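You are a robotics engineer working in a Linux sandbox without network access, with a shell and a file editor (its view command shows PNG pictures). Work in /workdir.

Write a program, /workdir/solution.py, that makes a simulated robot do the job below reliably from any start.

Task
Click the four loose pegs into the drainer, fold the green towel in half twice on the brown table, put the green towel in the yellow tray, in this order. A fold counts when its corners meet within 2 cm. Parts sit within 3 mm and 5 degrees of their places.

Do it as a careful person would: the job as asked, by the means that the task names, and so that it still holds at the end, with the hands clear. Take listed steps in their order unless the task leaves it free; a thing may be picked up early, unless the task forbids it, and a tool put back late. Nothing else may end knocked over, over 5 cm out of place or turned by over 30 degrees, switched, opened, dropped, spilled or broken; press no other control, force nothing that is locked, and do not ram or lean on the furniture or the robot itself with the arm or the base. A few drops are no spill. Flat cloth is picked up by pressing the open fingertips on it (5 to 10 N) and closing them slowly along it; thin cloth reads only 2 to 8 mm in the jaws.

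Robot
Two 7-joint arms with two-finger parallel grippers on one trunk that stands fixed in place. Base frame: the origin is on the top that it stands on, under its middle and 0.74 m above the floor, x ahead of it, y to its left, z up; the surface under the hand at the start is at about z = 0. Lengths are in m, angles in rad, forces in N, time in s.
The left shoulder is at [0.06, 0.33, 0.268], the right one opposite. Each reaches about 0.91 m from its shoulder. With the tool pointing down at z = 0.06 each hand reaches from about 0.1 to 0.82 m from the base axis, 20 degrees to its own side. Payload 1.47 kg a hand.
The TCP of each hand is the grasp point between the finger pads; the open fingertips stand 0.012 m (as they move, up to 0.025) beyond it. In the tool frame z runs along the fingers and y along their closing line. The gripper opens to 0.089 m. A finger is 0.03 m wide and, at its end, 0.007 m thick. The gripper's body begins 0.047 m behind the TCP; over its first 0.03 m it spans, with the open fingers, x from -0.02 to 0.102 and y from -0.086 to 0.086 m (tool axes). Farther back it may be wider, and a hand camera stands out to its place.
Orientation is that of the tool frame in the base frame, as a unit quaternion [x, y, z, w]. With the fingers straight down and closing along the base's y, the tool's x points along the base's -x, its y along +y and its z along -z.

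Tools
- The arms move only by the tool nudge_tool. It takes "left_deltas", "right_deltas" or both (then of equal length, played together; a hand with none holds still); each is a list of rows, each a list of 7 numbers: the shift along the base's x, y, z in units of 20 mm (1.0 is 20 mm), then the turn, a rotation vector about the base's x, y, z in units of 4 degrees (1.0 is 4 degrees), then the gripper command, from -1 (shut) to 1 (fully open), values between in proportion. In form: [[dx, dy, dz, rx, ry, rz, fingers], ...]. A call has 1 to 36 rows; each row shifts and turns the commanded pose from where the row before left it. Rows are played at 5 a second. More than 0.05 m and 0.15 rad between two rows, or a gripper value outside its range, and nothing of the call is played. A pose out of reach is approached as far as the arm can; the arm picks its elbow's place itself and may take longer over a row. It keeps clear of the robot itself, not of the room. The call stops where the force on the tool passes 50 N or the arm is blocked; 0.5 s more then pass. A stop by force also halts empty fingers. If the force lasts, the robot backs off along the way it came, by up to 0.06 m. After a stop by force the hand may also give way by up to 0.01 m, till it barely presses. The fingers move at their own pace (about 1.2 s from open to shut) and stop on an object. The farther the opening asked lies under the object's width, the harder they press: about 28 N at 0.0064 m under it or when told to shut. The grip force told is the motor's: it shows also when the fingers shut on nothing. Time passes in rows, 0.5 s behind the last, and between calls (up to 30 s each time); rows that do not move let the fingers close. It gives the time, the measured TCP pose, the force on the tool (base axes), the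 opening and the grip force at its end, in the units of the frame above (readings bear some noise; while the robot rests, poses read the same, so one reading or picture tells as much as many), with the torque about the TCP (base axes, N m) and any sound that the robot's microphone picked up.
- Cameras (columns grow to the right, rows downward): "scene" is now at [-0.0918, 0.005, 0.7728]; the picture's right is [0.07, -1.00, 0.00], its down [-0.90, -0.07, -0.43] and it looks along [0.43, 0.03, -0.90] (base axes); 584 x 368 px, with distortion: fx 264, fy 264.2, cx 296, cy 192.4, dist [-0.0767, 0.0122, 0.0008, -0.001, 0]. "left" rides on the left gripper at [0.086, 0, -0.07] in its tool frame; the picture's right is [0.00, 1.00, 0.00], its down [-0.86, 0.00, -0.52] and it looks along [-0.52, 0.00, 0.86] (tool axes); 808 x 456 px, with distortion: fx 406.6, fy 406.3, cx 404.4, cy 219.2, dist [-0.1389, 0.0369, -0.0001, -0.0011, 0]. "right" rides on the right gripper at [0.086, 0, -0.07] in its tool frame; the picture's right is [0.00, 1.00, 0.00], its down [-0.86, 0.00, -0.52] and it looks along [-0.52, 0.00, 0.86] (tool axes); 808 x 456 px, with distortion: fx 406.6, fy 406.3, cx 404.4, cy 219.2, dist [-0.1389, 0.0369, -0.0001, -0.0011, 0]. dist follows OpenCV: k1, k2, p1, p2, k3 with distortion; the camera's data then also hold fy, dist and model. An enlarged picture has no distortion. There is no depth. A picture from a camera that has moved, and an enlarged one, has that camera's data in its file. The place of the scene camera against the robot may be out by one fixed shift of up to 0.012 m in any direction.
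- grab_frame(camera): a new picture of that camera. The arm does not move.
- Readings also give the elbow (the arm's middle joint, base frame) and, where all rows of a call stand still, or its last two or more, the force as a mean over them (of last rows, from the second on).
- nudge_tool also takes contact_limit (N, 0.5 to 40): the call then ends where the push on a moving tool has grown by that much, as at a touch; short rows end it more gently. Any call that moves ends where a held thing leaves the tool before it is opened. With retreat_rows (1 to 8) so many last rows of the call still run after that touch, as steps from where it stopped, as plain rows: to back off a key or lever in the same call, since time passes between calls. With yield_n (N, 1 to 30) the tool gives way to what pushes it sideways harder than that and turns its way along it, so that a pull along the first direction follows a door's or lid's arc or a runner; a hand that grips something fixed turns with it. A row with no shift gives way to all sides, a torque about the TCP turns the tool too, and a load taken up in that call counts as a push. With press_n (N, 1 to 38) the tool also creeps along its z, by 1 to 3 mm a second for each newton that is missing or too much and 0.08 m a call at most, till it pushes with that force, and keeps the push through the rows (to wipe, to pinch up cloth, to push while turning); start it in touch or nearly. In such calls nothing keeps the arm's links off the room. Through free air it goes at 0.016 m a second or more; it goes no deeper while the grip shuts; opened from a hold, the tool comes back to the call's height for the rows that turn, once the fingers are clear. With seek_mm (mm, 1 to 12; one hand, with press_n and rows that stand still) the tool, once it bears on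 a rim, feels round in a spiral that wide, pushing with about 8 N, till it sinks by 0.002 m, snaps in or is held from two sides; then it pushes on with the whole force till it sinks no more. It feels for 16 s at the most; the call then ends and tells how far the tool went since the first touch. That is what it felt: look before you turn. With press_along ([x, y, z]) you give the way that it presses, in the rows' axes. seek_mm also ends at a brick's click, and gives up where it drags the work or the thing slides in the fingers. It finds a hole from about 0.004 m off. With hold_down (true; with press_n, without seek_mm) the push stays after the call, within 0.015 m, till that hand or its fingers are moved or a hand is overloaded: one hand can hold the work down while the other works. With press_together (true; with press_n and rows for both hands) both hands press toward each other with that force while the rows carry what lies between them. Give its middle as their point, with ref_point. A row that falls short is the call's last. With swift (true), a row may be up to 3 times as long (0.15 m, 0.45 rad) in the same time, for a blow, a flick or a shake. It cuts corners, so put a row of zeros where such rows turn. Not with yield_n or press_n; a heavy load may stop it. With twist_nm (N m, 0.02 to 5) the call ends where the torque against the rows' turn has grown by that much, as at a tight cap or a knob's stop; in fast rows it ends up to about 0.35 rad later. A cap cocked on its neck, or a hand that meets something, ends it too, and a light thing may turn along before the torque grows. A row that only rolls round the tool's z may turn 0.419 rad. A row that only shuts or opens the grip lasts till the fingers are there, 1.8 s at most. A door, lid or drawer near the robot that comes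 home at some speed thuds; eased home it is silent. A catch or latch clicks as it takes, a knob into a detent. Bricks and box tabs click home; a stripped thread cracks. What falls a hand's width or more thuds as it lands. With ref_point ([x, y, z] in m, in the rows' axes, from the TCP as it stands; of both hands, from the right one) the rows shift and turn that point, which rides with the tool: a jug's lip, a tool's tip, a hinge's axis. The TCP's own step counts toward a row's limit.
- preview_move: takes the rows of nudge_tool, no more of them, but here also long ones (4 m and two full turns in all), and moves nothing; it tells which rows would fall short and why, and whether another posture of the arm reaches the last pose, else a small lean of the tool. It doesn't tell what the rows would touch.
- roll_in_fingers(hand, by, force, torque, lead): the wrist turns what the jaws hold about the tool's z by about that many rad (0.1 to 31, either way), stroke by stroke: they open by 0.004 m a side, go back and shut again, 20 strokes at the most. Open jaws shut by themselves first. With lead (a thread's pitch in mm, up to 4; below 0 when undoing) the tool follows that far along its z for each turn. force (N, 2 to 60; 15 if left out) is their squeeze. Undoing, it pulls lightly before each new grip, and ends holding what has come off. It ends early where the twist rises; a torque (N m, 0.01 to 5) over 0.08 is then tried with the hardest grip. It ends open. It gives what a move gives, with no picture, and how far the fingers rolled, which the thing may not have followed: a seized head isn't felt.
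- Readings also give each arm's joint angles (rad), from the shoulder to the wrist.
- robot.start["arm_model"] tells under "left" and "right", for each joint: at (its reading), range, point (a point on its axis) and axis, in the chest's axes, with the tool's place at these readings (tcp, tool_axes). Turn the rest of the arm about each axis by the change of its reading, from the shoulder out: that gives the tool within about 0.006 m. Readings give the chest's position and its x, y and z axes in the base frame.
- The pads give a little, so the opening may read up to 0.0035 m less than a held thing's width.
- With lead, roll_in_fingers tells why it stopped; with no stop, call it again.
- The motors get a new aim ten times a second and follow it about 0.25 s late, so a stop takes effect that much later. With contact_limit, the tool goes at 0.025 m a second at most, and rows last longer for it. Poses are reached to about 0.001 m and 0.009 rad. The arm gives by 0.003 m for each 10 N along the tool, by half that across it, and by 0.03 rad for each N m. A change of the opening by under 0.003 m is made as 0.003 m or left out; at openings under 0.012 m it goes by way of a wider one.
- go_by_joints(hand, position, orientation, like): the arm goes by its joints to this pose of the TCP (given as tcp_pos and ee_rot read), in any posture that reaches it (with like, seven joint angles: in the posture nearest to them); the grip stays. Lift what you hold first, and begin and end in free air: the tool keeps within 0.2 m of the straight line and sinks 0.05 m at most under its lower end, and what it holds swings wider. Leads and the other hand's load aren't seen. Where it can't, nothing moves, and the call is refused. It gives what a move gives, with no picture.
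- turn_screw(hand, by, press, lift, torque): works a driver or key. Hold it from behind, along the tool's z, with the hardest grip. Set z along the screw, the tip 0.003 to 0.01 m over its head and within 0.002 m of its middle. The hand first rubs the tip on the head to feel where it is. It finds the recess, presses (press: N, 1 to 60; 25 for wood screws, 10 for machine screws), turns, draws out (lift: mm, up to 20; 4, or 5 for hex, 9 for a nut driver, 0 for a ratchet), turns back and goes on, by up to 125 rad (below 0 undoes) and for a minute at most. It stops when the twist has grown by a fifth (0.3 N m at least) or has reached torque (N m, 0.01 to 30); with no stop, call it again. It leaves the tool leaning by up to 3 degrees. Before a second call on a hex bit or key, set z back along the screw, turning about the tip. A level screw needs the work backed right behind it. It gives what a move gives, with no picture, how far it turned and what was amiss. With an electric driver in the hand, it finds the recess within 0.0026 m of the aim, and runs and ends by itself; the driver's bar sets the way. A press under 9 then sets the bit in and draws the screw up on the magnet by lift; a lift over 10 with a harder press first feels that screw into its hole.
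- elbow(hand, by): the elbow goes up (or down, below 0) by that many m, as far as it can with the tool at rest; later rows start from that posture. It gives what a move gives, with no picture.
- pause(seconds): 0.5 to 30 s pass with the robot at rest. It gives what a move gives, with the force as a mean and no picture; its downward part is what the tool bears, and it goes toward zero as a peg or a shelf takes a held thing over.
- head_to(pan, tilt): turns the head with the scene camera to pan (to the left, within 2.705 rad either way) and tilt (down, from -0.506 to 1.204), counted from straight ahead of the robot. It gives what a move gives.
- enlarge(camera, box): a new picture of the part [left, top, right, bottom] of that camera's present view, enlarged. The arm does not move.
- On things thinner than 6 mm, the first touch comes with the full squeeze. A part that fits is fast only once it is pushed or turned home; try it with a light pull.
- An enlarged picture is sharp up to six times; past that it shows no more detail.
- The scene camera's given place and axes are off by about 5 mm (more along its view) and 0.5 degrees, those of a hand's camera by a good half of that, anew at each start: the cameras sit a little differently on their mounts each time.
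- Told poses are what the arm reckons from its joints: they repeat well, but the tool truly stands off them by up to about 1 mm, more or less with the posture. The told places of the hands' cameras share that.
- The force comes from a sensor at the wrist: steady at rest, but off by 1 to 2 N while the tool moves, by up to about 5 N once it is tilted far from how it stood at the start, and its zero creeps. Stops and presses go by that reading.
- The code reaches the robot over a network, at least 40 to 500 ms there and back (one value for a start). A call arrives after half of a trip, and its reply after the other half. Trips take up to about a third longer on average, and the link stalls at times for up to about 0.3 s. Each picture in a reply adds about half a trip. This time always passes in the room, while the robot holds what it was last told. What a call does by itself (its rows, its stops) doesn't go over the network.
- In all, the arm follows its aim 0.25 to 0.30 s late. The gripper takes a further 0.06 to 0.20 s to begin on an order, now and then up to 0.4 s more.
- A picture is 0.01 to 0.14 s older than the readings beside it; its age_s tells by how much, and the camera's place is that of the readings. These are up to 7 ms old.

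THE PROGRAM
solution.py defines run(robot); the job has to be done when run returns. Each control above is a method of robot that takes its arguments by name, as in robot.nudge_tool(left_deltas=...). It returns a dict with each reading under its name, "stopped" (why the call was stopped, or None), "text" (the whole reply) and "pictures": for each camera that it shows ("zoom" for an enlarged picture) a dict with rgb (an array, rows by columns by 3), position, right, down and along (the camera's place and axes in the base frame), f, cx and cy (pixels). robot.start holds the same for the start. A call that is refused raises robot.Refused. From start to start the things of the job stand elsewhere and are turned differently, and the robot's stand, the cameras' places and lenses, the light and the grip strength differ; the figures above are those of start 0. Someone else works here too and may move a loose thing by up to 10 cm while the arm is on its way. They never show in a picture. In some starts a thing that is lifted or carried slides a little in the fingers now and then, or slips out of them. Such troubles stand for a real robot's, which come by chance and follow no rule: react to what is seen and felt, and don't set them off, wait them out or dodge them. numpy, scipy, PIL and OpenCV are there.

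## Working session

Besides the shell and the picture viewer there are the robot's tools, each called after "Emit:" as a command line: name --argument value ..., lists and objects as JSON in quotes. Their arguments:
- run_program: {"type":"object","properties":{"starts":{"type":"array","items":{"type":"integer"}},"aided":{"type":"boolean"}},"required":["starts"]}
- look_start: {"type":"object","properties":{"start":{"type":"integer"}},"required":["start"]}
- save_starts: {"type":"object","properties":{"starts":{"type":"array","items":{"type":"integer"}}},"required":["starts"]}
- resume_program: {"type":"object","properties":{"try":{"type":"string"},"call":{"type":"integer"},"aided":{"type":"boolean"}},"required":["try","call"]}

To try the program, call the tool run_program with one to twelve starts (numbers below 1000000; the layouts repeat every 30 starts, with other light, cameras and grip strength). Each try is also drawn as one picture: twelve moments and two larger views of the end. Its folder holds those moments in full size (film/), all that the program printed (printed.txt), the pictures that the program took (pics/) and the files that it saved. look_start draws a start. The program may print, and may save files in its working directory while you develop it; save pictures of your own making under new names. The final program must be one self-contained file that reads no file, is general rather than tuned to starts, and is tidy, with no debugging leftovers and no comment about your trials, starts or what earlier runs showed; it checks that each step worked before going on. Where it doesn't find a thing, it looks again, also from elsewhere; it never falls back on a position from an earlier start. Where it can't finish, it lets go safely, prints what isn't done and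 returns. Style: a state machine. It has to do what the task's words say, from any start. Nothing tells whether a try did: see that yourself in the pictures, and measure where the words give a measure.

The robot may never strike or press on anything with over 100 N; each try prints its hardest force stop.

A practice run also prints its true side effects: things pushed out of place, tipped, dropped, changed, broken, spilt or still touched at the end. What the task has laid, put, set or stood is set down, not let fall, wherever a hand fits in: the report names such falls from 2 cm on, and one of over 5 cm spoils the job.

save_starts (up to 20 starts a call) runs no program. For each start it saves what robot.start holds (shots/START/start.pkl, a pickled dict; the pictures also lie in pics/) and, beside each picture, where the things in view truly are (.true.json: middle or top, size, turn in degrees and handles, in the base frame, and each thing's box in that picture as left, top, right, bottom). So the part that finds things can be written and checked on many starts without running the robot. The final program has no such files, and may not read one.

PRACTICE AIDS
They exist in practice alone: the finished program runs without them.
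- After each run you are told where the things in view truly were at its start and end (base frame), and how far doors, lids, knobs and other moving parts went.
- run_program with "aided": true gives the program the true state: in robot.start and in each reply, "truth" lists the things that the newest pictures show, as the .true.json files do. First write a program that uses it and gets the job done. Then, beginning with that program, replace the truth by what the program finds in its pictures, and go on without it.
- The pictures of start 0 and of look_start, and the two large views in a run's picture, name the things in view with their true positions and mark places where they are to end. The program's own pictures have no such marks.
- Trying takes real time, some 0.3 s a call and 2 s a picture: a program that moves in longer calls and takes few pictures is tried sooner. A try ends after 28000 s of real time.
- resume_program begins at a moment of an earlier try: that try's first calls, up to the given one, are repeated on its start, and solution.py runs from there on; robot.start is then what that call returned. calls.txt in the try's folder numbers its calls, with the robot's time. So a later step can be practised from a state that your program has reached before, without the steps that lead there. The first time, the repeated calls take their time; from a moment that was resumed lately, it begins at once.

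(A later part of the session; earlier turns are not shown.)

View /workdir/view/a.png

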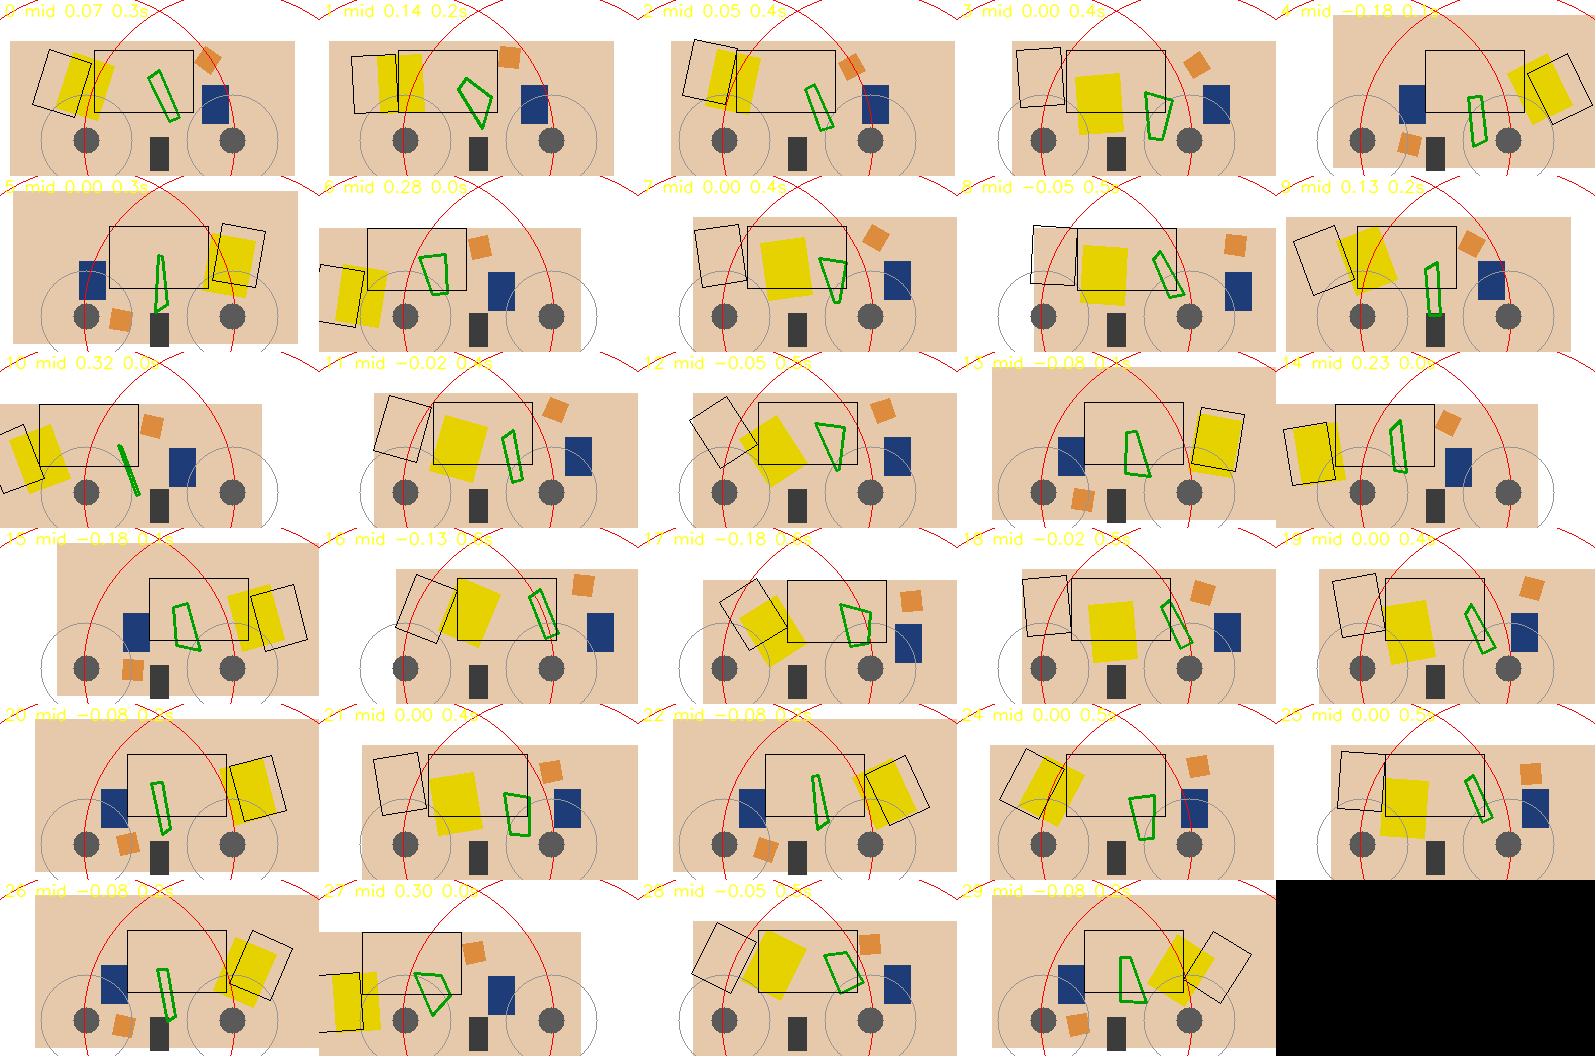

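```bash
cd /workdir; wc -l src/* dev/*.py; cat src/00_head.py src/10_camera.py
```

```text
   54 src/00_head.py
  164 src/10_camera.py
  199 src/20_motion.py
  203 src/30_things.py
   65 src/40_towel.py
   57 src/50_job.py
  139 src/55_pegs.py
  121 src/58_room.py
  201 src/60_spread.py
  124 src/65_fold.py
   31 src/90_run.py
    7 dev/build.py
   21 dev/chk1.py
    9 dev/crop.py
   62 dev/fit_fingers.py
   29 dev/layouts.py
   70 dev/lib0.py
   24 dev/mock.py
   12 dev/mont.py
   33 dev/rec.py
   12 dev/show.py
   41 dev/sv.py
   12 dev/t1.py
   19 dev/t_cloth.py
    6 dev/t_lay.py
   40 dev/t_pegs.py
   12 dev/t_plan.py
   18 dev/t_survey.py
   10 dev/vw.py
   19 dev/x_cloth.py
   48 dev/x_pinch.py
 1862 total
"""Click four pegs into the drainer, spread and fold the towel twice, and lay it in the tray."""
import itertools
from collections import namedtuple
from functools import cached_property

import cv2
import numpy as np
from scipy import ndimage, optimize
from scipy.spatial.transform import Rotation

# ---------------------------------------------------------------- the robot (m, rad)
HANDS = ("left", "right")
SIDE = {"left": 1.0, "right": -1.0}
OTHER = {"left": "right", "right": "left"}
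BASE = {hand: np.array([0.06, 0.33 * SIDE[hand]]) for hand in HANDS}
SHOULDER_Z = 0.268
WRIST_BACK, WRIST_ASIDE = 0.247, 0.076      # the wrist's middle, from the TCP
WRIST_RANGE = (0.155, 0.615)                # its comfortable distances from the shoulder
MAX_OPENING = 0.089
ROW_SHIFT, ROW_TURN, MAX_ROWS = 0.02, np.radians(4.0), 36
UP = np.array([0.0, 0.0, 1.0])


class Setback(Exception):
    """A step did not work; the state machine looks again and decides how to go on."""


def wrap(angle):
    return (angle + np.pi) % (2 * np.pi) - np.pi


def unit(vector):
    return np.asarray(vector, float) / np.maximum(np.linalg.norm(vector, axis=-1, keepdims=True), 1e-9)


def heading(vector):
    return np.arctan2(vector[1], vector[0])


def direction(angle):
    return np.stack([np.cos(angle), np.sin(angle)], -1)


def across(vector):
    return np.asarray(vector)[..., 1::-1] * (-1.0, 1.0)


def at(xy, z):
    xy = np.asarray(xy, float)[..., :2]
    return np.concatenate([xy, np.broadcast_to(z, xy.shape[:-1])[..., None]], -1)


def distance(a, b):
    return float(np.linalg.norm(np.asarray(a, float) - np.asarray(b, float)))
# ---------------------------------------------------------------- cameras
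CAMERA_PLACE = np.array([0.086, 0.0, -0.07])
CAMERA_AXES = np.array([[0.0, 1.0, 0.0], [-0.8564, 0.0, -0.5163], [-0.5163, 0.0, 0.8564]])
MOUNT_SPREAD = np.array([0.0016, 0.0016, 0.004, 0.004, 0.004, 0.004])
# Edges of a fully open finger as its camera sees them (tool axes), with the number of points taken on each.
FINGER_EDGES = (((0.015, 0.0521, -0.002), (0.015, 0.0521, 0.0087), 8),
                ((0.015, 0.0511, 0.0107), (0.015, 0.0481, 0.0107), 4),
                ((0.011, 0.0445, 0.0105), (-0.011, 0.0445, 0.0105), 10),
                ((-0.0145, 0.0445, 0.0065), (-0.0145, 0.0445, -0.016), 10))


class View:
    """A picture with its camera's geometry; shift and turn (base axes) correct the told place and axes."""

    def __init__(self, picture, shift=0.0, turn=np.eye(3)):
        self.rgb = np.ascontiguousarray(picture["rgb"], np.uint8)
        self.shift, self.turn = shift, turn
        self.axes = np.array([picture[key] for key in ("right", "down", "along")], float) @ turn.T
        self.position = np.array(picture["position"], float) + shift
        self.focal = np.array([picture["f"], picture.get("fy", picture["f"])], float)
        self.centre = np.array([picture["cx"], picture["cy"]], float)
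        self.dist = np.array(picture.get("dist", np.zeros(5)), float)
        self.size = np.array(self.rgb.shape[1::-1])

    def _distort(self, xy):
        k1, k2, p1, p2, k3 = self.dist
        x, y = xy[..., 0], xy[..., 1]
        r2 = np.minimum(x * x + y * y, 3.0)
        gain = 1 + r2 * (k1 + r2 * (k2 + r2 * k3))
        return np.stack([x * gain + 2 * p1 * x * y + p2 * (r2 + 2 * x * x),
                         y * gain + p1 * (r2 + 2 * y * y) + 2 * p2 * x * y], -1)

    def project_local(self, local):
        depth = np.maximum(local[..., 2:], 1e-4)
        return self._distort(local[..., :2] / depth) * self.focal + self.centre

    def project(self, points):
        return self.project_local((np.asarray(points, float) - self.position) @ self.axes.T)

    def rays(self, pixels):
        seen = (np.asarray(pixels, float) - self.centre) / self.focal
        xy = seen.copy()
        for _ in range(12):
            xy += seen - self._distort(xy)
        return np.concatenate([xy, np.ones_like(xy[..., :1])], -1) @ self.axes

    def on_level(self, pixels, z=0.0):
        """Where the pixels' rays meet the level z, as x and y."""
        rays = self.rays(pixels)
        return self.position[:2] + rays[..., :2] * (z - self.position[2]) / np.minimum(rays[..., 2:], -1e-3)

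    def shows(self, pixels, margin=0.0):
        return np.all((pixels >= margin) & (pixels <= self.size - 1 - margin), -1)

    def sample(self, image, points, outside=0.0):
        return sample(image, self.project(points), outside)

    @cached_property
    def colours(self):
        """Red, green and blue, lightly smoothed."""
        return cv2.split(cv2.GaussianBlur(self.rgb.astype(np.float32), (0, 0), 0.8))

    @cached_property
    def edge_tensor(self):
        tones = [16 * np.sqrt(plane + 4) for plane in self.colours]
        du = [cv2.Sobel(plane, -1, 1, 0, scale=0.125) for plane in tones]
        dv = [cv2.Sobel(plane, -1, 0, 1, scale=0.125) for plane in tones]
        return cv2.merge([sum(a * b for a, b in zip(*pair)) for pair in ((du, du), (du, dv), (dv, dv))])

    def edge_match(self, points, tangents):
        """From -1 to 1 for each point of an outline: how well the picture shows an edge that runs its way."""
        pixels = self.project(points)
        run = self.project(points + 1e-3 * tangents) - pixels
        u, v = np.moveaxis(run / (np.linalg.norm(run, axis=-1, keepdims=True) + 1e-9), -1, 0)
        uu, uv, vv = np.moveaxis(sample(self.edge_tensor, pixels), -1, 0)
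        along = np.maximum(uu * u * u + 2 * uv * u * v + vv * v * v, 0)
        over, along = np.sqrt(np.maximum(uu + vv - along, 0)), np.sqrt(along)
        return (over - along) / (over + along + 7.0)


def hand_view(picture, tcp, mount):
    """A hand camera's picture, tied to the TCP's reading; mount corrects the camera in its own axes."""
    told = View(picture)
    place = tcp + (CAMERA_AXES @ CAMERA_PLACE + mount[:3]) @ told.axes
    return View(picture, place - told.position, Rotation.from_rotvec(mount[3:] @ told.axes).as_matrix())


def find_mount(view):
    """How a hand's camera truly sits, from the outline of its open fingers; None if that is not clear."""
    starts, ways, sides = (np.array(part) for part in zip(*[
        ((np.add(a, share * np.subtract(b, a))) * (1, side, 1), np.subtract(b, a) * (1, side, 1), side)
        for side in (-1, 1) for a, b, count in FINGER_EDGES for share in np.linspace(0, 1, count)]))

    def project(points, scaled):
        mount = scaled * MOUNT_SPREAD
        local = (points - CAMERA_PLACE) @ CAMERA_AXES.T - mount[:3]
        return view.project_local(local @ Rotation.from_rotvec(mount[3:]).as_matrix())

    pixels = project(starts, np.zeros(6))
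    tangents = project(starts + 0.01 * ways, np.zeros(6)) - pixels
    normals = tangents[:, ::-1] * (-1, 1) * (sides / np.linalg.norm(tangents, axis=1))[:, None]
    grey = cv2.GaussianBlur(view.rgb.mean(2).astype(np.float32), (0, 0), 1.0)

    def rise(image, places):
        return sample(image, places + normals) - sample(image, places - normals)

    shifts = np.array(list(itertools.product(range(-30, 31), repeat=2)))[:, None]
    votes = np.clip(rise(np.log(grey + 25), pixels + shifts), -0.1, 0.15)
    for side in (-1, 1):
        pixels[sides == side] += shifts[votes[:, sides == side].sum(1).argmax(), 0]
    steps = np.arange(-4, 4.01, 0.1)[:, None] * np.ones(len(pixels))
    for _ in range(3):
        rises = rise(grey, pixels + steps[..., None] * normals)
        edges = pixels + np.average(steps, 0, np.maximum(rises - 0.5 * rises.max(0), 1e-9))[:, None] * normals
        clear = rises.max(0) > 3
        fit = optimize.least_squares(lambda m: np.r_[((project(starts, m) - edges) * normals).sum(1)[clear] / 0.6, m],
                                     np.zeros(6), loss="soft_l1")
        pixels = project(starts, fit.x)
    good = np.sum(np.abs(fit.fun[:-6]) < 1.5) > 0.62 * len(clear) and np.abs(fit.x).max() < 4.5
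    return fit.x * MOUNT_SPREAD if good else None


def sample(image, pixels, outside=0.0):
    """Bilinear values of an image at any array of pixels."""
    flat = np.clip(pixels, -1e4, 1e4).reshape(-1, 2).astype(np.float32)
    count = len(flat)
    flat = np.resize(flat, (-(-count // 1024), 1024, 2))
    values = cv2.remap(image, flat, None, cv2.INTER_LINEAR, borderValue=(outside,) * 4)
    return values.reshape((-1,) + image.shape[2:])[:count].reshape(pixels.shape[:-1] + image.shape[2:])


class Grid:
    """A map of part of the table: columns run along x, rows along y."""

    def __init__(self, low, high, step):
        self.low, self.step = np.array(low, float), step
        counts = np.ceil((np.array(high) - self.low) / step).astype(int) + 1
        self.xy = self.low + step * np.stack(np.meshgrid(np.arange(counts[0]), np.arange(counts[1])), -1)
        self.shape = self.xy.shape[:2]

    def level(self, z):
        return np.concatenate([self.xy, np.full(self.shape + (1,), z)], -1)

    def cell(self, xy):
        return (np.asarray(xy, float) - self.low) / self.step

    def place(self, cell):
        return self.low + self.step * np.asarray(cell, float)


def climb(score, start, steps, rounds=4, reach=2):
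    """Maximises score (of an array of parameter sets) on ever finer grids; gives the parameters and their score."""
    best, steps = np.array(start, float), np.array(steps, float)
    for _ in range(rounds):
        trials = best + steps * np.array(list(itertools.product(range(-reach, reach + 1), repeat=len(best))))
        scores = score(trials)
        best, steps, reach = trials[scores.argmax()], steps / 2, min(reach, 2)
    return best, float(scores.max())


def peaks(values, radius, count):
    """Cells (column, row) of the highest local maxima of a map."""
    rows, columns = np.nonzero((values == ndimage.maximum_filter(values, 2 * radius + 1)) & (values > 0))
    return np.stack([columns, rows], 1)[np.argsort(-values[rows, columns])[:count]]
```

```bash
cd /workdir; cat src/20_motion.py src/40_towel.py src/50_job.py
```

```text
# ---------------------------------------------------------------- moving the arms
class Pose(namedtuple("Pose", "p az lean", defaults=(np.zeros(2),))):
    """The TCP's place; az: where the hand's camera side points; lean: where to and how far the fingers slant."""

    def rotation(self):
        return slant(self.lean) * Rotation.from_euler("yz", [np.pi, self.az - np.pi])


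def slant(lean):
    return Rotation.from_rotvec(at(-across(lean), 0.0))


def radial(hand, point):
    """Direction from the arm's base to a point."""
    return heading(np.asarray(point)[:2] - BASE[hand])


def lean_needed(hand, place):
    """The least outward lean (inward below zero) that keeps the wrist well within the arm's reach."""
    leans = np.radians(sorted(range(-26, 61, 2), key=abs))
    wrist = np.hypot(distance(place[:2], BASE[hand]) - WRIST_BACK * np.sin(leans) - WRIST_ASIDE * np.cos(leans),
                     place[2] - SHOULDER_Z + WRIST_BACK * np.cos(leans) - WRIST_ASIDE * np.sin(leans))
    return leans[np.argmin(np.abs(wrist - np.clip(wrist, *WRIST_RANGE)))]


def easy(hand, place, az=None):
    """A pose at that place, as upright as the arm's reach allows; unless told, the camera points outward."""
    place, outward = np.asarray(place, float), radial(hand, place)
    return Pose(place, outward if az is None else az, lean_needed(hand, place) * direction(outward))


def unwound(hand, pose):
    """The same pose, its azimuth counted so that the last joint never has to pass its stop."""
    outward = radial(hand, pose.p)
    return pose._replace(az=outward + wrap(pose.az - outward))


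def blend(a, b, share):
    return Pose(*(x + (y - x) * share for x, y in zip(a, b)))


def swing(hand, start, end):
    """Poses that lead from start to end round the arm's own base instead of across it."""
    first, turn = radial(hand, start.p), wrap(radial(hand, end.p) - radial(hand, start.p))
    count = int(abs(turn) / 0.45) + 1
    end, poses = unwound(hand, end), []
    for share in np.arange(1, count + 1) / count:
        reach = np.interp(share, (0, 1), [distance(pose.p[:2], BASE[hand]) for pose in (start, end)])
        pose = blend(start, end, share)
        poses.append(pose._replace(p=at(BASE[hand] + reach * direction(first + share * turn), pose.p[2])))
    return poses


class Arms:
    """The robot's controls, with the newest readings kept."""

    def __init__(self, robot):
        self.robot = robot
        self.reading = robot.start
        self.heard = ""
        self.mount = {hand: np.zeros(6) for hand in HANDS}
        self.asked = {hand: 0.0 if self.squeeze(hand) > 3 else self.opening(hand) for hand in HANDS}

    def call(self, control, **arguments):
        try:
            reply = getattr(self.robot, control)(**arguments)
        except self.robot.Refused as refusal:
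            raise Setback(f"{control} was refused: {refusal}") from None
        if "left_tcp_pos" in reply:
            self.reading = reply
        self.heard += str(reply.get("heard", ""))
        return reply

    # readings
    def place(self, hand):
        return np.array(self.reading[hand + "_tcp_pos"], float)

    def rotation(self, hand):
        return Rotation.from_quat(self.reading[hand + "_ee_rot"])

    def force(self, hand):
        return np.array(self.reading[hand + "_ft_force"], float)

    def opening(self, hand):
        return float(self.reading[hand + "_gripper_width"])

    def squeeze(self, hand):
        return float(self.reading[hand + "_grasp_force"])

    def pose(self, hand):
        place, fingers = self.place(hand), self.rotation(hand).apply(UP)
        lean = unit(fingers[:2]) * np.arctan2(np.hypot(*fingers[:2]), -fingers[2])
        az = heading((slant(lean).inv() * self.rotation(hand)).apply((1.0, 0.0, 0.0)))
        wound = radial(hand, place) + SIDE[hand] * self.reading[hand + "_joint angles"][6]
        return Pose(place, wound + wrap(az - wound), lean)

    # pictures
    def picture(self, camera):
        return self.call("grab_frame", camera=camera)["pictures"][camera]

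    def look(self, camera):
        picture = self.picture(camera)
        return hand_view(picture, self.place(camera), self.mount[camera]) if camera in HANDS else View(picture)

    def enlarge(self, camera, view, points, margin):
        """An enlarged picture of the part of the present view that holds the points."""
        pixels = view.project(points)
        low = np.clip(pixels.min(0) - margin, 0, view.size - 24)
        high = np.clip(pixels.max(0) + margin, low + 20, view.size - 1)
        reply = self.call("enlarge", camera=camera, box=[int(v) for v in (*low, *high)])
        return View(reply["pictures"]["zoom"], view.shift, view.turn)

    # moves
    def _rows(self, ways, step):
        """Rows that take each hand through its poses, all hands in step."""
        tracks = {hand: [self.pose(hand)] for hand in ways}
        for stage in zip(*ways.values()):
            legs = {hand: (tracks[hand][-1], unwound(hand, pose)) for hand, pose in zip(ways, stage)}
            length = max(max(distance(a.p, b.p) / step, np.hypot(b.az - a.az, distance(a.lean, b.lean)) / (3.2 * step))
                         for a, b in legs.values())
            count = max(1, int(np.ceil(length - 0.02)))
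            for hand, (a, b) in legs.items():
                tracks[hand] += [blend(a, b, k / count) for k in range(1, count + 1)]
        rows = {}
        for hand, track in tracks.items():
            turns = [self.rotation(hand)] + [pose.rotation() for pose in track[1:]]
            fingers = self.fingers(self.asked[hand])
            rows[hand] = [[*((b.p - a.p) / ROW_SHIFT), *((s * r.inv()).as_rotvec() / ROW_TURN), fingers]
                          for a, b, r, s in zip(track, track[1:], turns, turns[1:])]
        return rows

    @staticmethod
    def fingers(opening):
        return float(np.clip(2 * opening / MAX_OPENING - 1, -1, 1))

    def play(self, rows, **options):
        """Plays rows; tells whether they ended at a touch that was asked for."""
        for first in range(0, len(next(iter(rows.values()))), MAX_ROWS):
            part = {hand + "_deltas": np.array(part[first:first + MAX_ROWS], float).tolist()
                    for hand, part in rows.items()}
            reply = self.call("nudge_tool", **part, **options)
            if reply["stopped"]:
                if "as much as was asked" in reply["stopped"]:
                    return True
                raise Setback(reply["stopped"])
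        return False

    def travel(self, ways, step=0.045, openings=None, slack=0.004, **options):
        """Moves one or both hands through lists of poses; tells whether a touch ended the move."""
        self.asked.update(openings or {})
        for _ in range(2):
            if self.play(self._rows(ways, step), **options):
                return True
            ways = {hand: way[-1:] for hand, way in ways.items() if distance(self.place(hand), way[-1].p) > slack}
            if not ways:
                return False
        raise Setback(f"the {' and '.join(ways)} hand fell short of its aim")

    def go(self, hand, *poses, opening=None, **options):
        return self.travel({hand: poses}, openings=None if opening is None else {hand: opening}, **options)

    def swing_to(self, hand, pose, *then, **options):
        return self.go(hand, *swing(hand, self.pose(hand), pose), *then, **options)

    def press(self, hand, force, rows, shift=(0.0, 0.0), **options):
        """Pushes straight down with that force, meanwhile shifting sideways."""
        row = [*(np.asarray(shift) / rows / ROW_SHIFT), 0, 0, 0, 0, self.fingers(self.asked[hand])]
        self.play({hand: [row] * rows}, press_n=force, press_along=[0, 0, -1], **options)

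    def shifted(self, hand, shift):
        pose = self.pose(hand)
        return pose._replace(p=pose.p + np.asarray(shift, float))

    def grip(self, openings):
        self.asked.update(openings)
        self.play({hand: [[0] * 6 + [self.fingers(opening)]] for hand, opening in openings.items()})

    def close_slowly(self, hand, **options):
        widths = [*np.arange(self.asked[hand], 0.0125, -0.007), 0.0]
        self.asked[hand] = 0.0
        self.play({hand: [[0] * 6 + [self.fingers(width)] for width in widths]}, **options)

    def reachable(self, ways):
        """Asks the robot whether the hands can go through these poses from where they are."""
        rows = self._rows(ways, 0.3)
        try:
            reply = self.call("preview_move", **{hand + "_deltas": np.array(part).tolist() for hand, part in rows.items()})
        except Setback:
            return False
        return "fall short" not in reply["text"]

    def take_posture(self, hand, pose):
        """Goes to a pose by the joints, into the posture with the elbow straight up."""
        outward = radial(hand, pose.p)
        like = [-SIDE[hand] * outward, -0.5, 0.0, 2.1, 0.0, 1.4, SIDE[hand] * wrap(pose.az - outward)]
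        reply = self.call("go_by_joints", hand=hand, position=pose.p.tolist(),
                          orientation=pose.rotation().as_quat().tolist(), like=like)
        if reply["stopped"]:
            raise Setback(reply["stopped"])
# ---------------------------------------------------------------- seeing the towel
Corner = namedtuple("Corner", "tip inward angle")


def disc(radius):
    cells = int(round(radius))
    return cv2.getStructuringElement(cv2.MORPH_ELLIPSE, (2 * cells + 1, 2 * cells + 1))


class Cloth:
    """The towel's outline on the table as one view shows it: its green, and the pale stripes next to that."""

    def __init__(self, view, low, high, step=0.0015, z=0.002):
        self.grid = grid = Grid(low, high, step)
        pixels = view.project(grid.level(z))
        self.seen = view.shows(pixels, 1)
        red, green, blue = (sample(plane, pixels) for plane in view.colours)
        tint = (green - red) / (green + red + 10)
        core = (tint > 0.06) & (green > 1.08 * blue) & (green > 22)
        core = cv2.morphologyEx(core.astype(np.uint8), cv2.MORPH_OPEN, disc(0.002 / step))
        beyond = cv2.distanceTransform(1 - core, cv2.DIST_L2, 3) * step
        wood = tint[(beyond < 0.06) & (tint < -0.06) & (blue > 0.35 * green)]
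        pale = (tint > (0.52 * np.median(wood) if wood.size else -0.06)) & (blue > 0.52 * green) & (green > 45)
        mask = (core | (pale & (beyond < 0.016))).astype(np.uint8)
        mask = cv2.morphologyEx(cv2.morphologyEx(mask, cv2.MORPH_CLOSE, disc(0.002 / step)), cv2.MORPH_OPEN, disc(1))
        outline = max(cv2.findContours(mask, cv2.RETR_EXTERNAL, cv2.CHAIN_APPROX_NONE)[0], key=cv2.contourArea,
                      default=np.zeros((1, 1, 2), np.int32))
        self.mask = cv2.drawContours(np.zeros_like(mask), [outline], 0, 1, cv2.FILLED)
        self.cells = outline[:, 0]
        self.outline = grid.place(self.cells)
        self.area = self.mask.sum() * step ** 2

    def covers(self, xy):
        return sample(self.mask, self.grid.cell(xy)) > 0

    def middle(self, near, radius):
        """The middle of the cloth within radius of a place; None if there is little of it."""
        within = np.linalg.norm(self.grid.xy - near, axis=-1) < radius
        covered = self.grid.xy[within & (self.mask > 0)]
        return covered.mean(0) if len(covered) > 0.15 * within.sum() else None

    def corners(self, radius=0.035, widest=np.radians(150)):
        """The outline's corners, the sharpest first."""
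        kernel = disc(radius / self.grid.step).astype(np.float32)
        offsets = np.arange(len(kernel), dtype=np.float32) - len(kernel) // 2
        columns, rows = self.cells.T

        def summed(weights, image):
            return cv2.filter2D(image.astype(np.float32), -1, weights, borderType=cv2.BORDER_CONSTANT)[rows, columns]

        angles = 2 * np.pi * summed(kernel / kernel.sum(), self.mask | ~self.seen)
        inward = np.arctan2(summed(kernel * offsets[:, None], self.mask), summed(kernel * offsets, self.mask))
        found = []
        for k in np.argsort(angles):
            near = np.linalg.norm(self.outline - self.outline[k], axis=1) < 0.6 * radius
            if angles[k] > widest:
                break
            if angles[k] <= angles[near].min() and all(distance(self.outline[k], c.tip) > 0.6 * radius for c in found):
                found.append(Corner(self.outline[k], float(inward[k]), float(angles[k])))
        return found

    def box(self):
        """The smallest rectangle round the outline, its longer side first."""
        centre, size, angle = cv2.minAreaRect(self.outline.astype(np.float32))
        return Box(np.array(centre), np.radians(angle + 90 * (size[1] > size[0])), np.sort(size)[::-1])
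# ---------------------------------------------------------------- the job: looking round
def lookout(hand, x=0.42, y=0.28):
    return Pose(np.array([x, y * SIDE[hand], 0.38]), 0.0, np.radians([12, 0]))


class Worker:
    """What all states share: the arms, what has been found, and looking round."""

    def __init__(self, robot):
        self.arms = Arms(robot)
        self.table = self.tray = self.drainer = self.block = self.head_view = None
        self.calibrated = set()

    def begin(self):
        for hand in sorted(HANDS, key=lambda hand: -abs(self.arms.place(hand)[1])):
            self.arms.take_posture(hand, lookout(hand))
        self.arms.call("head_to", pan=0.0, tilt=1.12)
        return self.survey

    def calibrated_look(self, hand):
        """A picture with the fingers open, which also tells how the camera sits if that isn't known yet."""
        arms = self.arms
        picture = arms.picture(hand)
        mount = None if hand in self.calibrated else find_mount(View(picture))
        if mount is not None:
            arms.mount[hand] = mount
            self.calibrated.add(hand)
        return hand_view(picture, arms.place(hand), arms.mount[hand])

    def look_round(self, x=0.42, y=0.28):
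        """Pictures of the whole table from both hands, with open and with shut fingers, and from the head."""
        arms = self.arms
        for hand in HANDS:
            if distance(arms.place(hand), lookout(hand, x, y).p) > 0.01 or arms.opening(hand) < 0.085:
                arms.swing_to(hand, lookout(hand, x, y), opening=MAX_OPENING)
        arms.grip({hand: MAX_OPENING for hand in HANDS})
        views = [self.calibrated_look(hand) for hand in HANDS]
        arms.grip({hand: 0.012 for hand in HANDS})
        return views + [arms.look(camera) for camera in (*HANDS, "scene")]

    def note_drainer(self, drainer):
        """Keeps the drainer's pose, its sockets numbered as before."""
        if self.drainer is not None and abs(wrap(drainer.yaw - self.drainer.yaw)) > np.pi / 2:
            drainer = drainer._replace(yaw=drainer.yaw + np.pi)
        self.drainer = drainer

    def survey_things(self):
        """Finds the table and what stands on it, looking again from elsewhere if something is missed."""
        for spot in ((0.42, 0.28), (0.36, 0.17), (0.40, 0.38)):
            views = self.look_round(*spot)
            self.table = self.table or find_table(views)
            tray, drainer = find_tray(views, self.table), find_drainer(views[:-1], self.table)
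            if tray and drainer:
                self.tray, self.head_view = tray, views[-1]
                self.note_drainer(drainer)
                return views
        raise Setback("the tray or the drainer was not found")
```

```bash
cd /workdir; cat src/58_room.py src/60_spread.py
```

```text
# ---------------------------------------------------------------- the job: room for the towel
CLEAR_Z = 0.19              # at this height the fingers clear the drainer's pegs
PATCH = np.array([0.28, 0.45])      # the free table that the towel needs
RIM_GRIP_Z, RIM_OPENING = 0.036, 0.026


def spread_over(box):
    return box.place(box.size * np.array(list(itertools.product(np.linspace(-0.5, 0.5, 13), repeat=2))))


class RoomMaker(Worker):
    """Chooses a free patch of table for the towel; slides the tray out of it and, later, back."""

    def __init__(self, robot):
        super().__init__(robot)
        self.far = self.mid = self.tray_home = None

    def spot(self, ahead, left, z):
        """A place counted from the middle of the patch's far edge."""
        return np.array([self.far + ahead, self.mid + left, z])

    def park(self, *hands):
        """Takes empty hands up and out of the head's view of the patch."""
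        ways = {}
        for hand in hands:
            pose = self.arms.pose(hand)
            aside = SIDE[hand] * max(SIDE[hand] * self.mid + 0.33, 0.22)
            ways[hand] = [easy(hand, at(pose.p, max(pose.p[2], CLEAR_Z)), pose.az), easy(hand, (0.36, aside, 0.26), 0.0)]
        self.arms.travel(ways)

    def tray_hand(self):
        return "left" if self.tray.centre[1] > self.drainer.centre[1] else "right"

    def tray_place(self, patch):
        """The nearest place for the tray that is outside the patch and handy for its arm; or None."""
        base, outline = BASE[self.tray_hand()], spread_over(self.tray)
        shifts = sorted(itertools.product(np.arange(0, 0.16, 0.015), SIDE[self.tray_hand()] * np.arange(0, 0.36, 0.015)),
                        key=lambda shift: np.hypot(*shift))
        for shift in np.array(shifts):
            moved = self.tray._replace(centre=self.tray.centre + shift)
            if (patch.outside(outline + shift).min() > 0 and distance(moved.centre, base) > 0.275
                    and self.table.outside(outline + shift).max() < 0.015
                    and (not shift.any() or moved.outside(base) > 0.085)):
                return moved
        return None

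    def make_room(self):
        self.far = min(self.table.centre[0] + TABLE_SIZE[0] / 2 - 0.03, 0.44)
        fixed = np.concatenate([spread_over(box) for box in (self.drainer, self.block)])
        plans = []
        for mid in np.arange(-0.33, 0.335, 0.01):
            patch = Box(np.array([self.far - 0.11, mid]), 0.0, PATCH)
            between = (mid - self.drainer.centre[1]) * SIDE[self.tray_hand()] > 0
            place = between and patch.outside(fixed).min() > 0 and self.tray_place(patch)
            if place:
                slide = distance(place.centre, self.tray.centre)
                plans.append((abs(mid) + 0.3 * slide + 0.08 * (slide > 0), mid, place))
        if not plans:
            raise Setback("there is no room for the towel")
        _, self.mid, place = min(plans, key=lambda plan: plan[0])
        note("plan", self.far, self.mid, "tray", self.tray.centre, "->", place.centre)
        if distance(place.centre, self.tray.centre) > 0:
            self.tray_home = self.tray_home or self.tray
            self.slide_tray(place.centre)
        return self.take_towel

    def look_at_tray(self):
        """Finds the tray afresh with the hand's camera; gives the view."""
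        hand = self.tray_hand()
        for outward in (0.08, 0.14):
            place = self.tray.centre + outward * direction(radial(hand, self.tray.centre))
            place[1] = np.clip(place[1], *(self.table.centre[1] + np.array([-0.55, 0.55])))
            self.arms.go(hand, easy(hand, at(place, 0.33)), opening=MAX_OPENING)
            view = self.arms.look(hand)
            tray = find_tray([view], self.table)
            if tray:
                self.tray = tray
                return view
        raise Setback("the tray is no longer where it was")

    def slide_tray(self, goal):
        """Takes the tray by its rim, where the towel is not in the way, and slides it to the goal."""
        arms, hand = self.arms, self.tray_hand()
        view = self.look_at_tray()
        shift = goal - self.tray.centre
        way = [np.zeros(2), shift * ((1, 0) if shift[0] > 0 else (0, 1)), shift]
        towel = Cloth(view, self.tray.centre - 0.24, self.tray.centre + 0.24, 0.002, z=0.012)
        grips = []
        for axis, sign, share, turn in itertools.product((0, 1), (-1, 1), (-0.25, 0.0, 0.25), (-1, 1)):
            xy = self.tray.place((TRAY_SIZE - 0.004) * np.roll((sign / 2, share), axis))
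            az = self.tray.yaw + (axis + turn) * np.pi / 2
            reaches = [distance(xy + step, BASE[hand]) for step in way]
            twist = max(abs(wrap(az - radial(hand, xy + step))) for step in way)
            ends = [Box(xy + step, az, None).place([(0.105, 0.0), (0.0, 0.07), (0.0, -0.07)]) for step in way]
            if 0.225 < min(reaches) and max(reaches) < 0.66 and twist < 2.1 and self.has_room(np.concatenate(ends)):
                free = np.linalg.norm(towel.outline - xy, axis=1).min() * (-1 if towel.covers(xy) else 1)
                grips.append((min(free, 0.04) - 0.01 * abs(share) - 0.002 * twist, xy, az))
        if not grips:
            raise Setback("the tray's rim cannot be reached")
        _, xy, az = max(grips, key=lambda grip: grip[0])
        arms.go(hand, easy(hand, at(xy, 0.15), az), Pose(at(xy, 0.06), az), opening=RIM_OPENING)
        if arms.go(hand, Pose(at(xy, RIM_GRIP_Z), az), contact_limit=5):
            raise Setback("the fingers met something at the tray's rim")
        arms.grip({hand: 0.0})
        note("rim", xy, az, arms.opening(hand), arms.force(hand))
        if not 0.0005 < arms.opening(hand) < 0.008:
            raise Setback("the fingers missed the tray's rim")
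        arms.go(hand, *(Pose(at(xy + step, RIM_GRIP_Z + 0.001), az) for step in way[1:]), step=0.012)
        note("slid", arms.force(hand))
        arms.grip({hand: RIM_OPENING})
        arms.go(hand, arms.shifted(hand, 0.1 * UP), step=0.03)
        self.tray = self.tray._replace(centre=goal)
        self.look_at_tray()
        note("tray now", self.tray.centre - goal, self.tray.yaw)
        if distance(self.tray.centre, goal) > 0.02:
            raise Setback("the tray did not follow")

    def has_room(self, points):
        """Whether parts of a low hand may be there: clear of the drainer and of walls behind the table."""
        return (self.drainer.outside(points).min() > 0 and points[:, 0].max() < 0.59
                and np.abs(points[:, 1] - self.table.centre[1]).max() < TABLE_SIZE[1] / 2)
# ---------------------------------------------------------------- the job: spreading the towel
TIPS = 0.025                # the shut fingertips stand this far below the TCP
HOVER_Z, HANG_Z = 0.12, 0.475
Grip = namedtuple("Grip", "opening inset lean")
ONE_LAYER, TWO_LAYERS, FOUR_LAYERS = Grip(0.05, 0.02, 2.0), Grip(0.055, 0.022, 4.0), Grip(0.065, 0.026, 7.0)
TOWEL = np.array([0.37, 0.26])


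class Spreader(RoomMaker):
    """The states that get the crumpled towel flat: corner, diagonal, long edge."""

    def __init__(self, robot):
        super().__init__(robot)
        self.holder = None
        self.tails = 0

    def abreast(self, ahead, span, z, turn=0.0):
        """Both hands side by side, their cameras turned inward by turn."""
        return {hand: easy(hand, self.spot(ahead, SIDE[hand] * span / 2, z), -SIDE[hand] * turn) for hand in HANDS}

    def together(self, *stages, **options):
        return self.arms.travel({hand: [stage[hand] for stage in stages] for hand in HANDS}, **options)

    def span(self):
        return distance(*(self.arms.place(hand) for hand in HANDS))

    def overview(self, whole_table=False):
        """The towel as the head sees it."""
        low, high = (((0.0, -0.6), (0.68, 0.6)) if whole_table else
                     (self.spot(-0.34, -0.27, 0.0)[:2], self.spot(0.08, 0.27, 0.0)[:2]))
        bounds = at(list(itertools.product(*zip(low, high))), 0.0)
        return Cloth(self.arms.enlarge("scene", self.head_view, bounds, 4), low, high)

    def hand_fits(self, hand, xy, az, opening):
        """Whether the hand can stand on the table there."""
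        frame = Box(xy, az, None)
        body = frame.place([(0.105, 0.025), (0.105, -0.025), (0.0, 0.07), (0.0, -0.07), (-0.04, 0.0)])
        tips = frame.place(list(itertools.product((-0.016, 0.016), np.linspace(-1, 1, 15) * (opening / 2 + 0.008))))
        return (0.215 < distance(xy, BASE[hand]) < 0.70 and abs(wrap(az - radial(hand, xy))) < np.radians(135)
                and self.has_room(body) and self.table.outside(tips).max() < 0.012
                and self.block.outside(tips).min() > 0.002 and np.abs(self.tray.outside(tips) + 0.002).min() > 0.004)

    def pinch_pose(self, hand, corner, grip=ONE_LAYER):
        """The hand closing along a corner's middle line, its camera on a side where there is room; or None.

        It leans so that the outer finger sweeps the table while the inner one rests on the cloth."""
        xy = corner.tip + grip.inset * direction(corner.inward)
        for az in sorted(corner.inward + np.array([-1, 1]) * np.pi / 2, key=lambda az: abs(wrap(az - radial(hand, xy)))):
            if self.hand_fits(hand, xy, az, grip.opening):
                return Pose(at(xy, TIPS), az, np.radians(grip.lean) * direction(corner.inward))
        return None

    def holds(self, hand):
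        return self.arms.asked[hand] < 0.03 and self.arms.opening(hand) > 0.0014

    def close_look(self, hand, near, reach=0.09):
        return Cloth(self.arms.look(hand), near - reach, near + reach, 0.001)

    def hover(self, hand, pose, opening, z=HOVER_Z):
        arms, start = self.arms, self.arms.pose(hand)
        way = [easy(hand, at(start.p, max(start.p[2], CLEAR_Z)), start.az), easy(hand, at(pose.p, CLEAR_Z), pose.az)]
        arms.go(hand, *way[:2 * (distance(start.p[:2], pose.p[:2]) > 0.05)], pose._replace(p=at(pose.p, z)),
                opening=opening)

    def nip(self, hand, pose, grip):
        """Presses the open fingertips on the cloth and closes them slowly; tells whether they hold it."""
        arms = self.arms
        arms.go(hand, pose._replace(p=at(pose.p, 0.08)), pose._replace(p=at(pose.p, 0.04)), step=0.03, opening=grip.opening)
        arms.go(hand, pose._replace(p=at(pose.p, 0.012)), contact_limit=4, slack=0.02)
        z = arms.place(hand)[2]
        arms.close_slowly(hand, press_n=8, press_along=[0, 0, -1])
        note("pinched", hand, "touch", z, arms.place(hand), "w", arms.opening(hand))
        return self.holds(hand)

    def pinch(self, hand, corner, grip=ONE_LAYER):
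        """Pinches a corner of the towel, after a close look at it; gives the corner as it lay."""
        for _ in range(3):
            pose = self.pinch_pose(hand, corner, grip)
            if pose is None:
                break
            self.hover(hand, pose, grip.opening)
            near = [c for c in self.close_look(hand, corner.tip).corners(0.03)
                    if distance(c.tip, corner.tip) < 0.045 and abs(wrap(c.inward - corner.inward)) < 1.0]
            note("pinch", hand, "coarse", tuple(corner), "fine", [tuple(c) for c in near])
            corner = min(near, key=lambda c: distance(c.tip, corner.tip) + 0.02 * c.angle, default=None)
            pose = corner and self.pinch_pose(hand, corner, grip)
            if pose is None:
                break
            if self.nip(hand, pose, grip):
                return corner
            self.let_go(hand)
        raise Setback("a corner of the towel could not be pinched")

    def let_go(self, *hands):
        self.arms.grip({hand: 0.05 for hand in hands})

    def stretch(self, z, turn=0.0):
        """Lifts the towel between both hands and draws it taut; gives their span."""
        ahead, span = -0.06, min(self.span(), 0.30)
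        self.together(self.abreast(ahead, span, z, turn))
        self.together(self.abreast(ahead, 0.44, z, turn), contact_limit=2)
        note("stretch", self.span(), [self.arms.force(h) for h in HANDS], [self.arms.opening(h) for h in HANDS])
        return self.span()

    def take_towel(self):
        """Takes the towel anyhow: a heap by one end, one that lies open by a corner."""
        self.park(*HANDS)
        cloth = self.overview(whole_table=True)
        heaped = cloth.area < 0.45 * TOWEL.prod()
        self.holder, self.tails = (heaped and self.grab_heap(cloth)) or self.grab_corner(cloth), 0
        pose = self.arms.pose(self.holder)
        self.arms.go(self.holder, easy(self.holder, at(pose.p, 0.38), pose.az), step=0.03)
        return self.take_tail

    def grab_heap(self, cloth):
        """Gathers the heap between the fingers, just hard enough: a hard grip would knot the layers."""
        arms, box = self.arms, cloth.box()
        outward = direction(box.yaw) * np.sign(np.cos(box.yaw))
        xy = cloth.middle(box.centre + (box.size[0] / 2 - 0.05) * outward, 0.06)
        for hand, az in itertools.product(sorted(HANDS, key=lambda hand: abs(distance(xy, BASE[hand]) - 0.42)),
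                                          (heading(outward), heading(outward) + 0.6, heading(outward) - 0.6)):
            if self.hand_fits(hand, xy, az, 0.07):
                break
        else:
            return None
        self.hover(hand, Pose(at(xy, TIPS), az), 0.07, 0.17)
        xy = self.close_look(hand, xy).middle(xy, 0.05)
        if xy is None:
            raise Setback("the towel is no longer where it was")
        if not self.hand_fits(hand, xy, az, 0.07):
            return None
        arms.go(hand, Pose(at(xy, 0.11), az), Pose(at(xy, 0.06), az), step=0.03)
        arms.go(hand, Pose(at(xy, 0.031), az), contact_limit=5)
        for opening in (0.04, 0.022, 0.018, 0.014, 0.0105, 0.007, 0.0035, 0.0):
            arms.grip({hand: opening})
            note("gather", opening, arms.opening(hand), arms.squeeze(hand), arms.force(hand))
            if arms.squeeze(hand) > 3:
                break
        return hand if self.holds(hand) else None

    def grab_corner(self, cloth):
        for corner in cloth.corners():
            for hand in sorted(HANDS, key=lambda hand: abs(distance(corner.tip, BASE[hand]) - 0.42)):
                if self.pinch_pose(hand, corner):
                    self.pinch(hand, corner)
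                    return hand
        raise Setback("no corner of the towel can be reached")

    def take_tail(self):
        """The lowest point of the hanging towel is a corner: trails it on to the table and pinches it."""
        arms, holder = self.arms, self.holder
        picker, side = OTHER[holder], SIDE[holder]
        start = self.spot(-0.06, -0.17 * side, 0.0)
        start[1] = side * max(side * start[1], -0.27)
        arms.go(holder, easy(holder, at(start, HANG_Z)), step=0.03)
        arms.go(holder, *(easy(holder, start + (0.0, run * side, z)) for run, z in ((0.27, 0.33), (0.40, 0.21))), step=0.03)
        cloth = self.overview()
        note_truth(arms)
        tail = min(cloth.corners(), key=lambda c: side * c.tip[1] + 0.03 * c.angle, default=None)
        if not self.holds(holder) or tail is None:
            raise Setback("the towel slipped out")
        self.pinch(picker, tail)
        self.tails += 1
        if self.tails > 1 and self.stretch(0.30) > 0.36:
            return self.take_ear
        return self.hand_over(picker)

    def hand_over(self, keeper):
        if self.tails > 5:
            raise Setback("the towel does not open")
        self.together(self.abreast(-0.06, 0.22, 0.25), step=0.03)
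        self.let_go(OTHER[keeper])
        self.park(OTHER[keeper])
        self.holder = keeper
        return self.take_tail

    def take_ear(self):
        """Held by its diagonal the towel lets its other corners hang: lays them down and pinches one."""
        arms, span = self.arms, self.span() - 0.012
        self.together(self.abreast(0.05, span, 0.255), step=0.03)
        self.together(self.abreast(-0.08, span, 0.19), self.abreast(-0.17, span, 0.10), step=0.025)
        cloth = self.overview()
        note_truth(arms)
        ears = [c for c in cloth.corners() if abs(wrap(c.inward - np.pi)) < 0.9 and abs(c.tip[1] - self.mid) < 0.13]
        note("ears", [tuple(c) for c in ears])
        if not ears:
            raise Setback("no corner of the towel lies free")
        ear = max(ears, key=lambda c: c.tip[0] - 0.03 * c.angle)
        picker = "left" if ear.tip[1] > self.mid else "right"
        self.let_go(picker)
        self.pinch(picker, ear)
        return self.lay_flat if self.stretch(0.33, np.radians(45)) > 0.265 else self.hand_over(picker)

    def lay_flat(self):
        arms, span, turn = self.arms, self.span() - 0.008, np.radians(45)
        self.together(self.abreast(0.10, span, 0.285, turn), step=0.03)
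        self.together(self.abreast(-0.02, span, 0.225, turn), self.abreast(-0.16, span, 0.125, turn), step=0.025)
        self.together(self.abreast(-0.17, span, 0.06, turn), step=0.02)
        self.let_go(*HANDS)
        self.park(*HANDS)
        return self.take_edge
```

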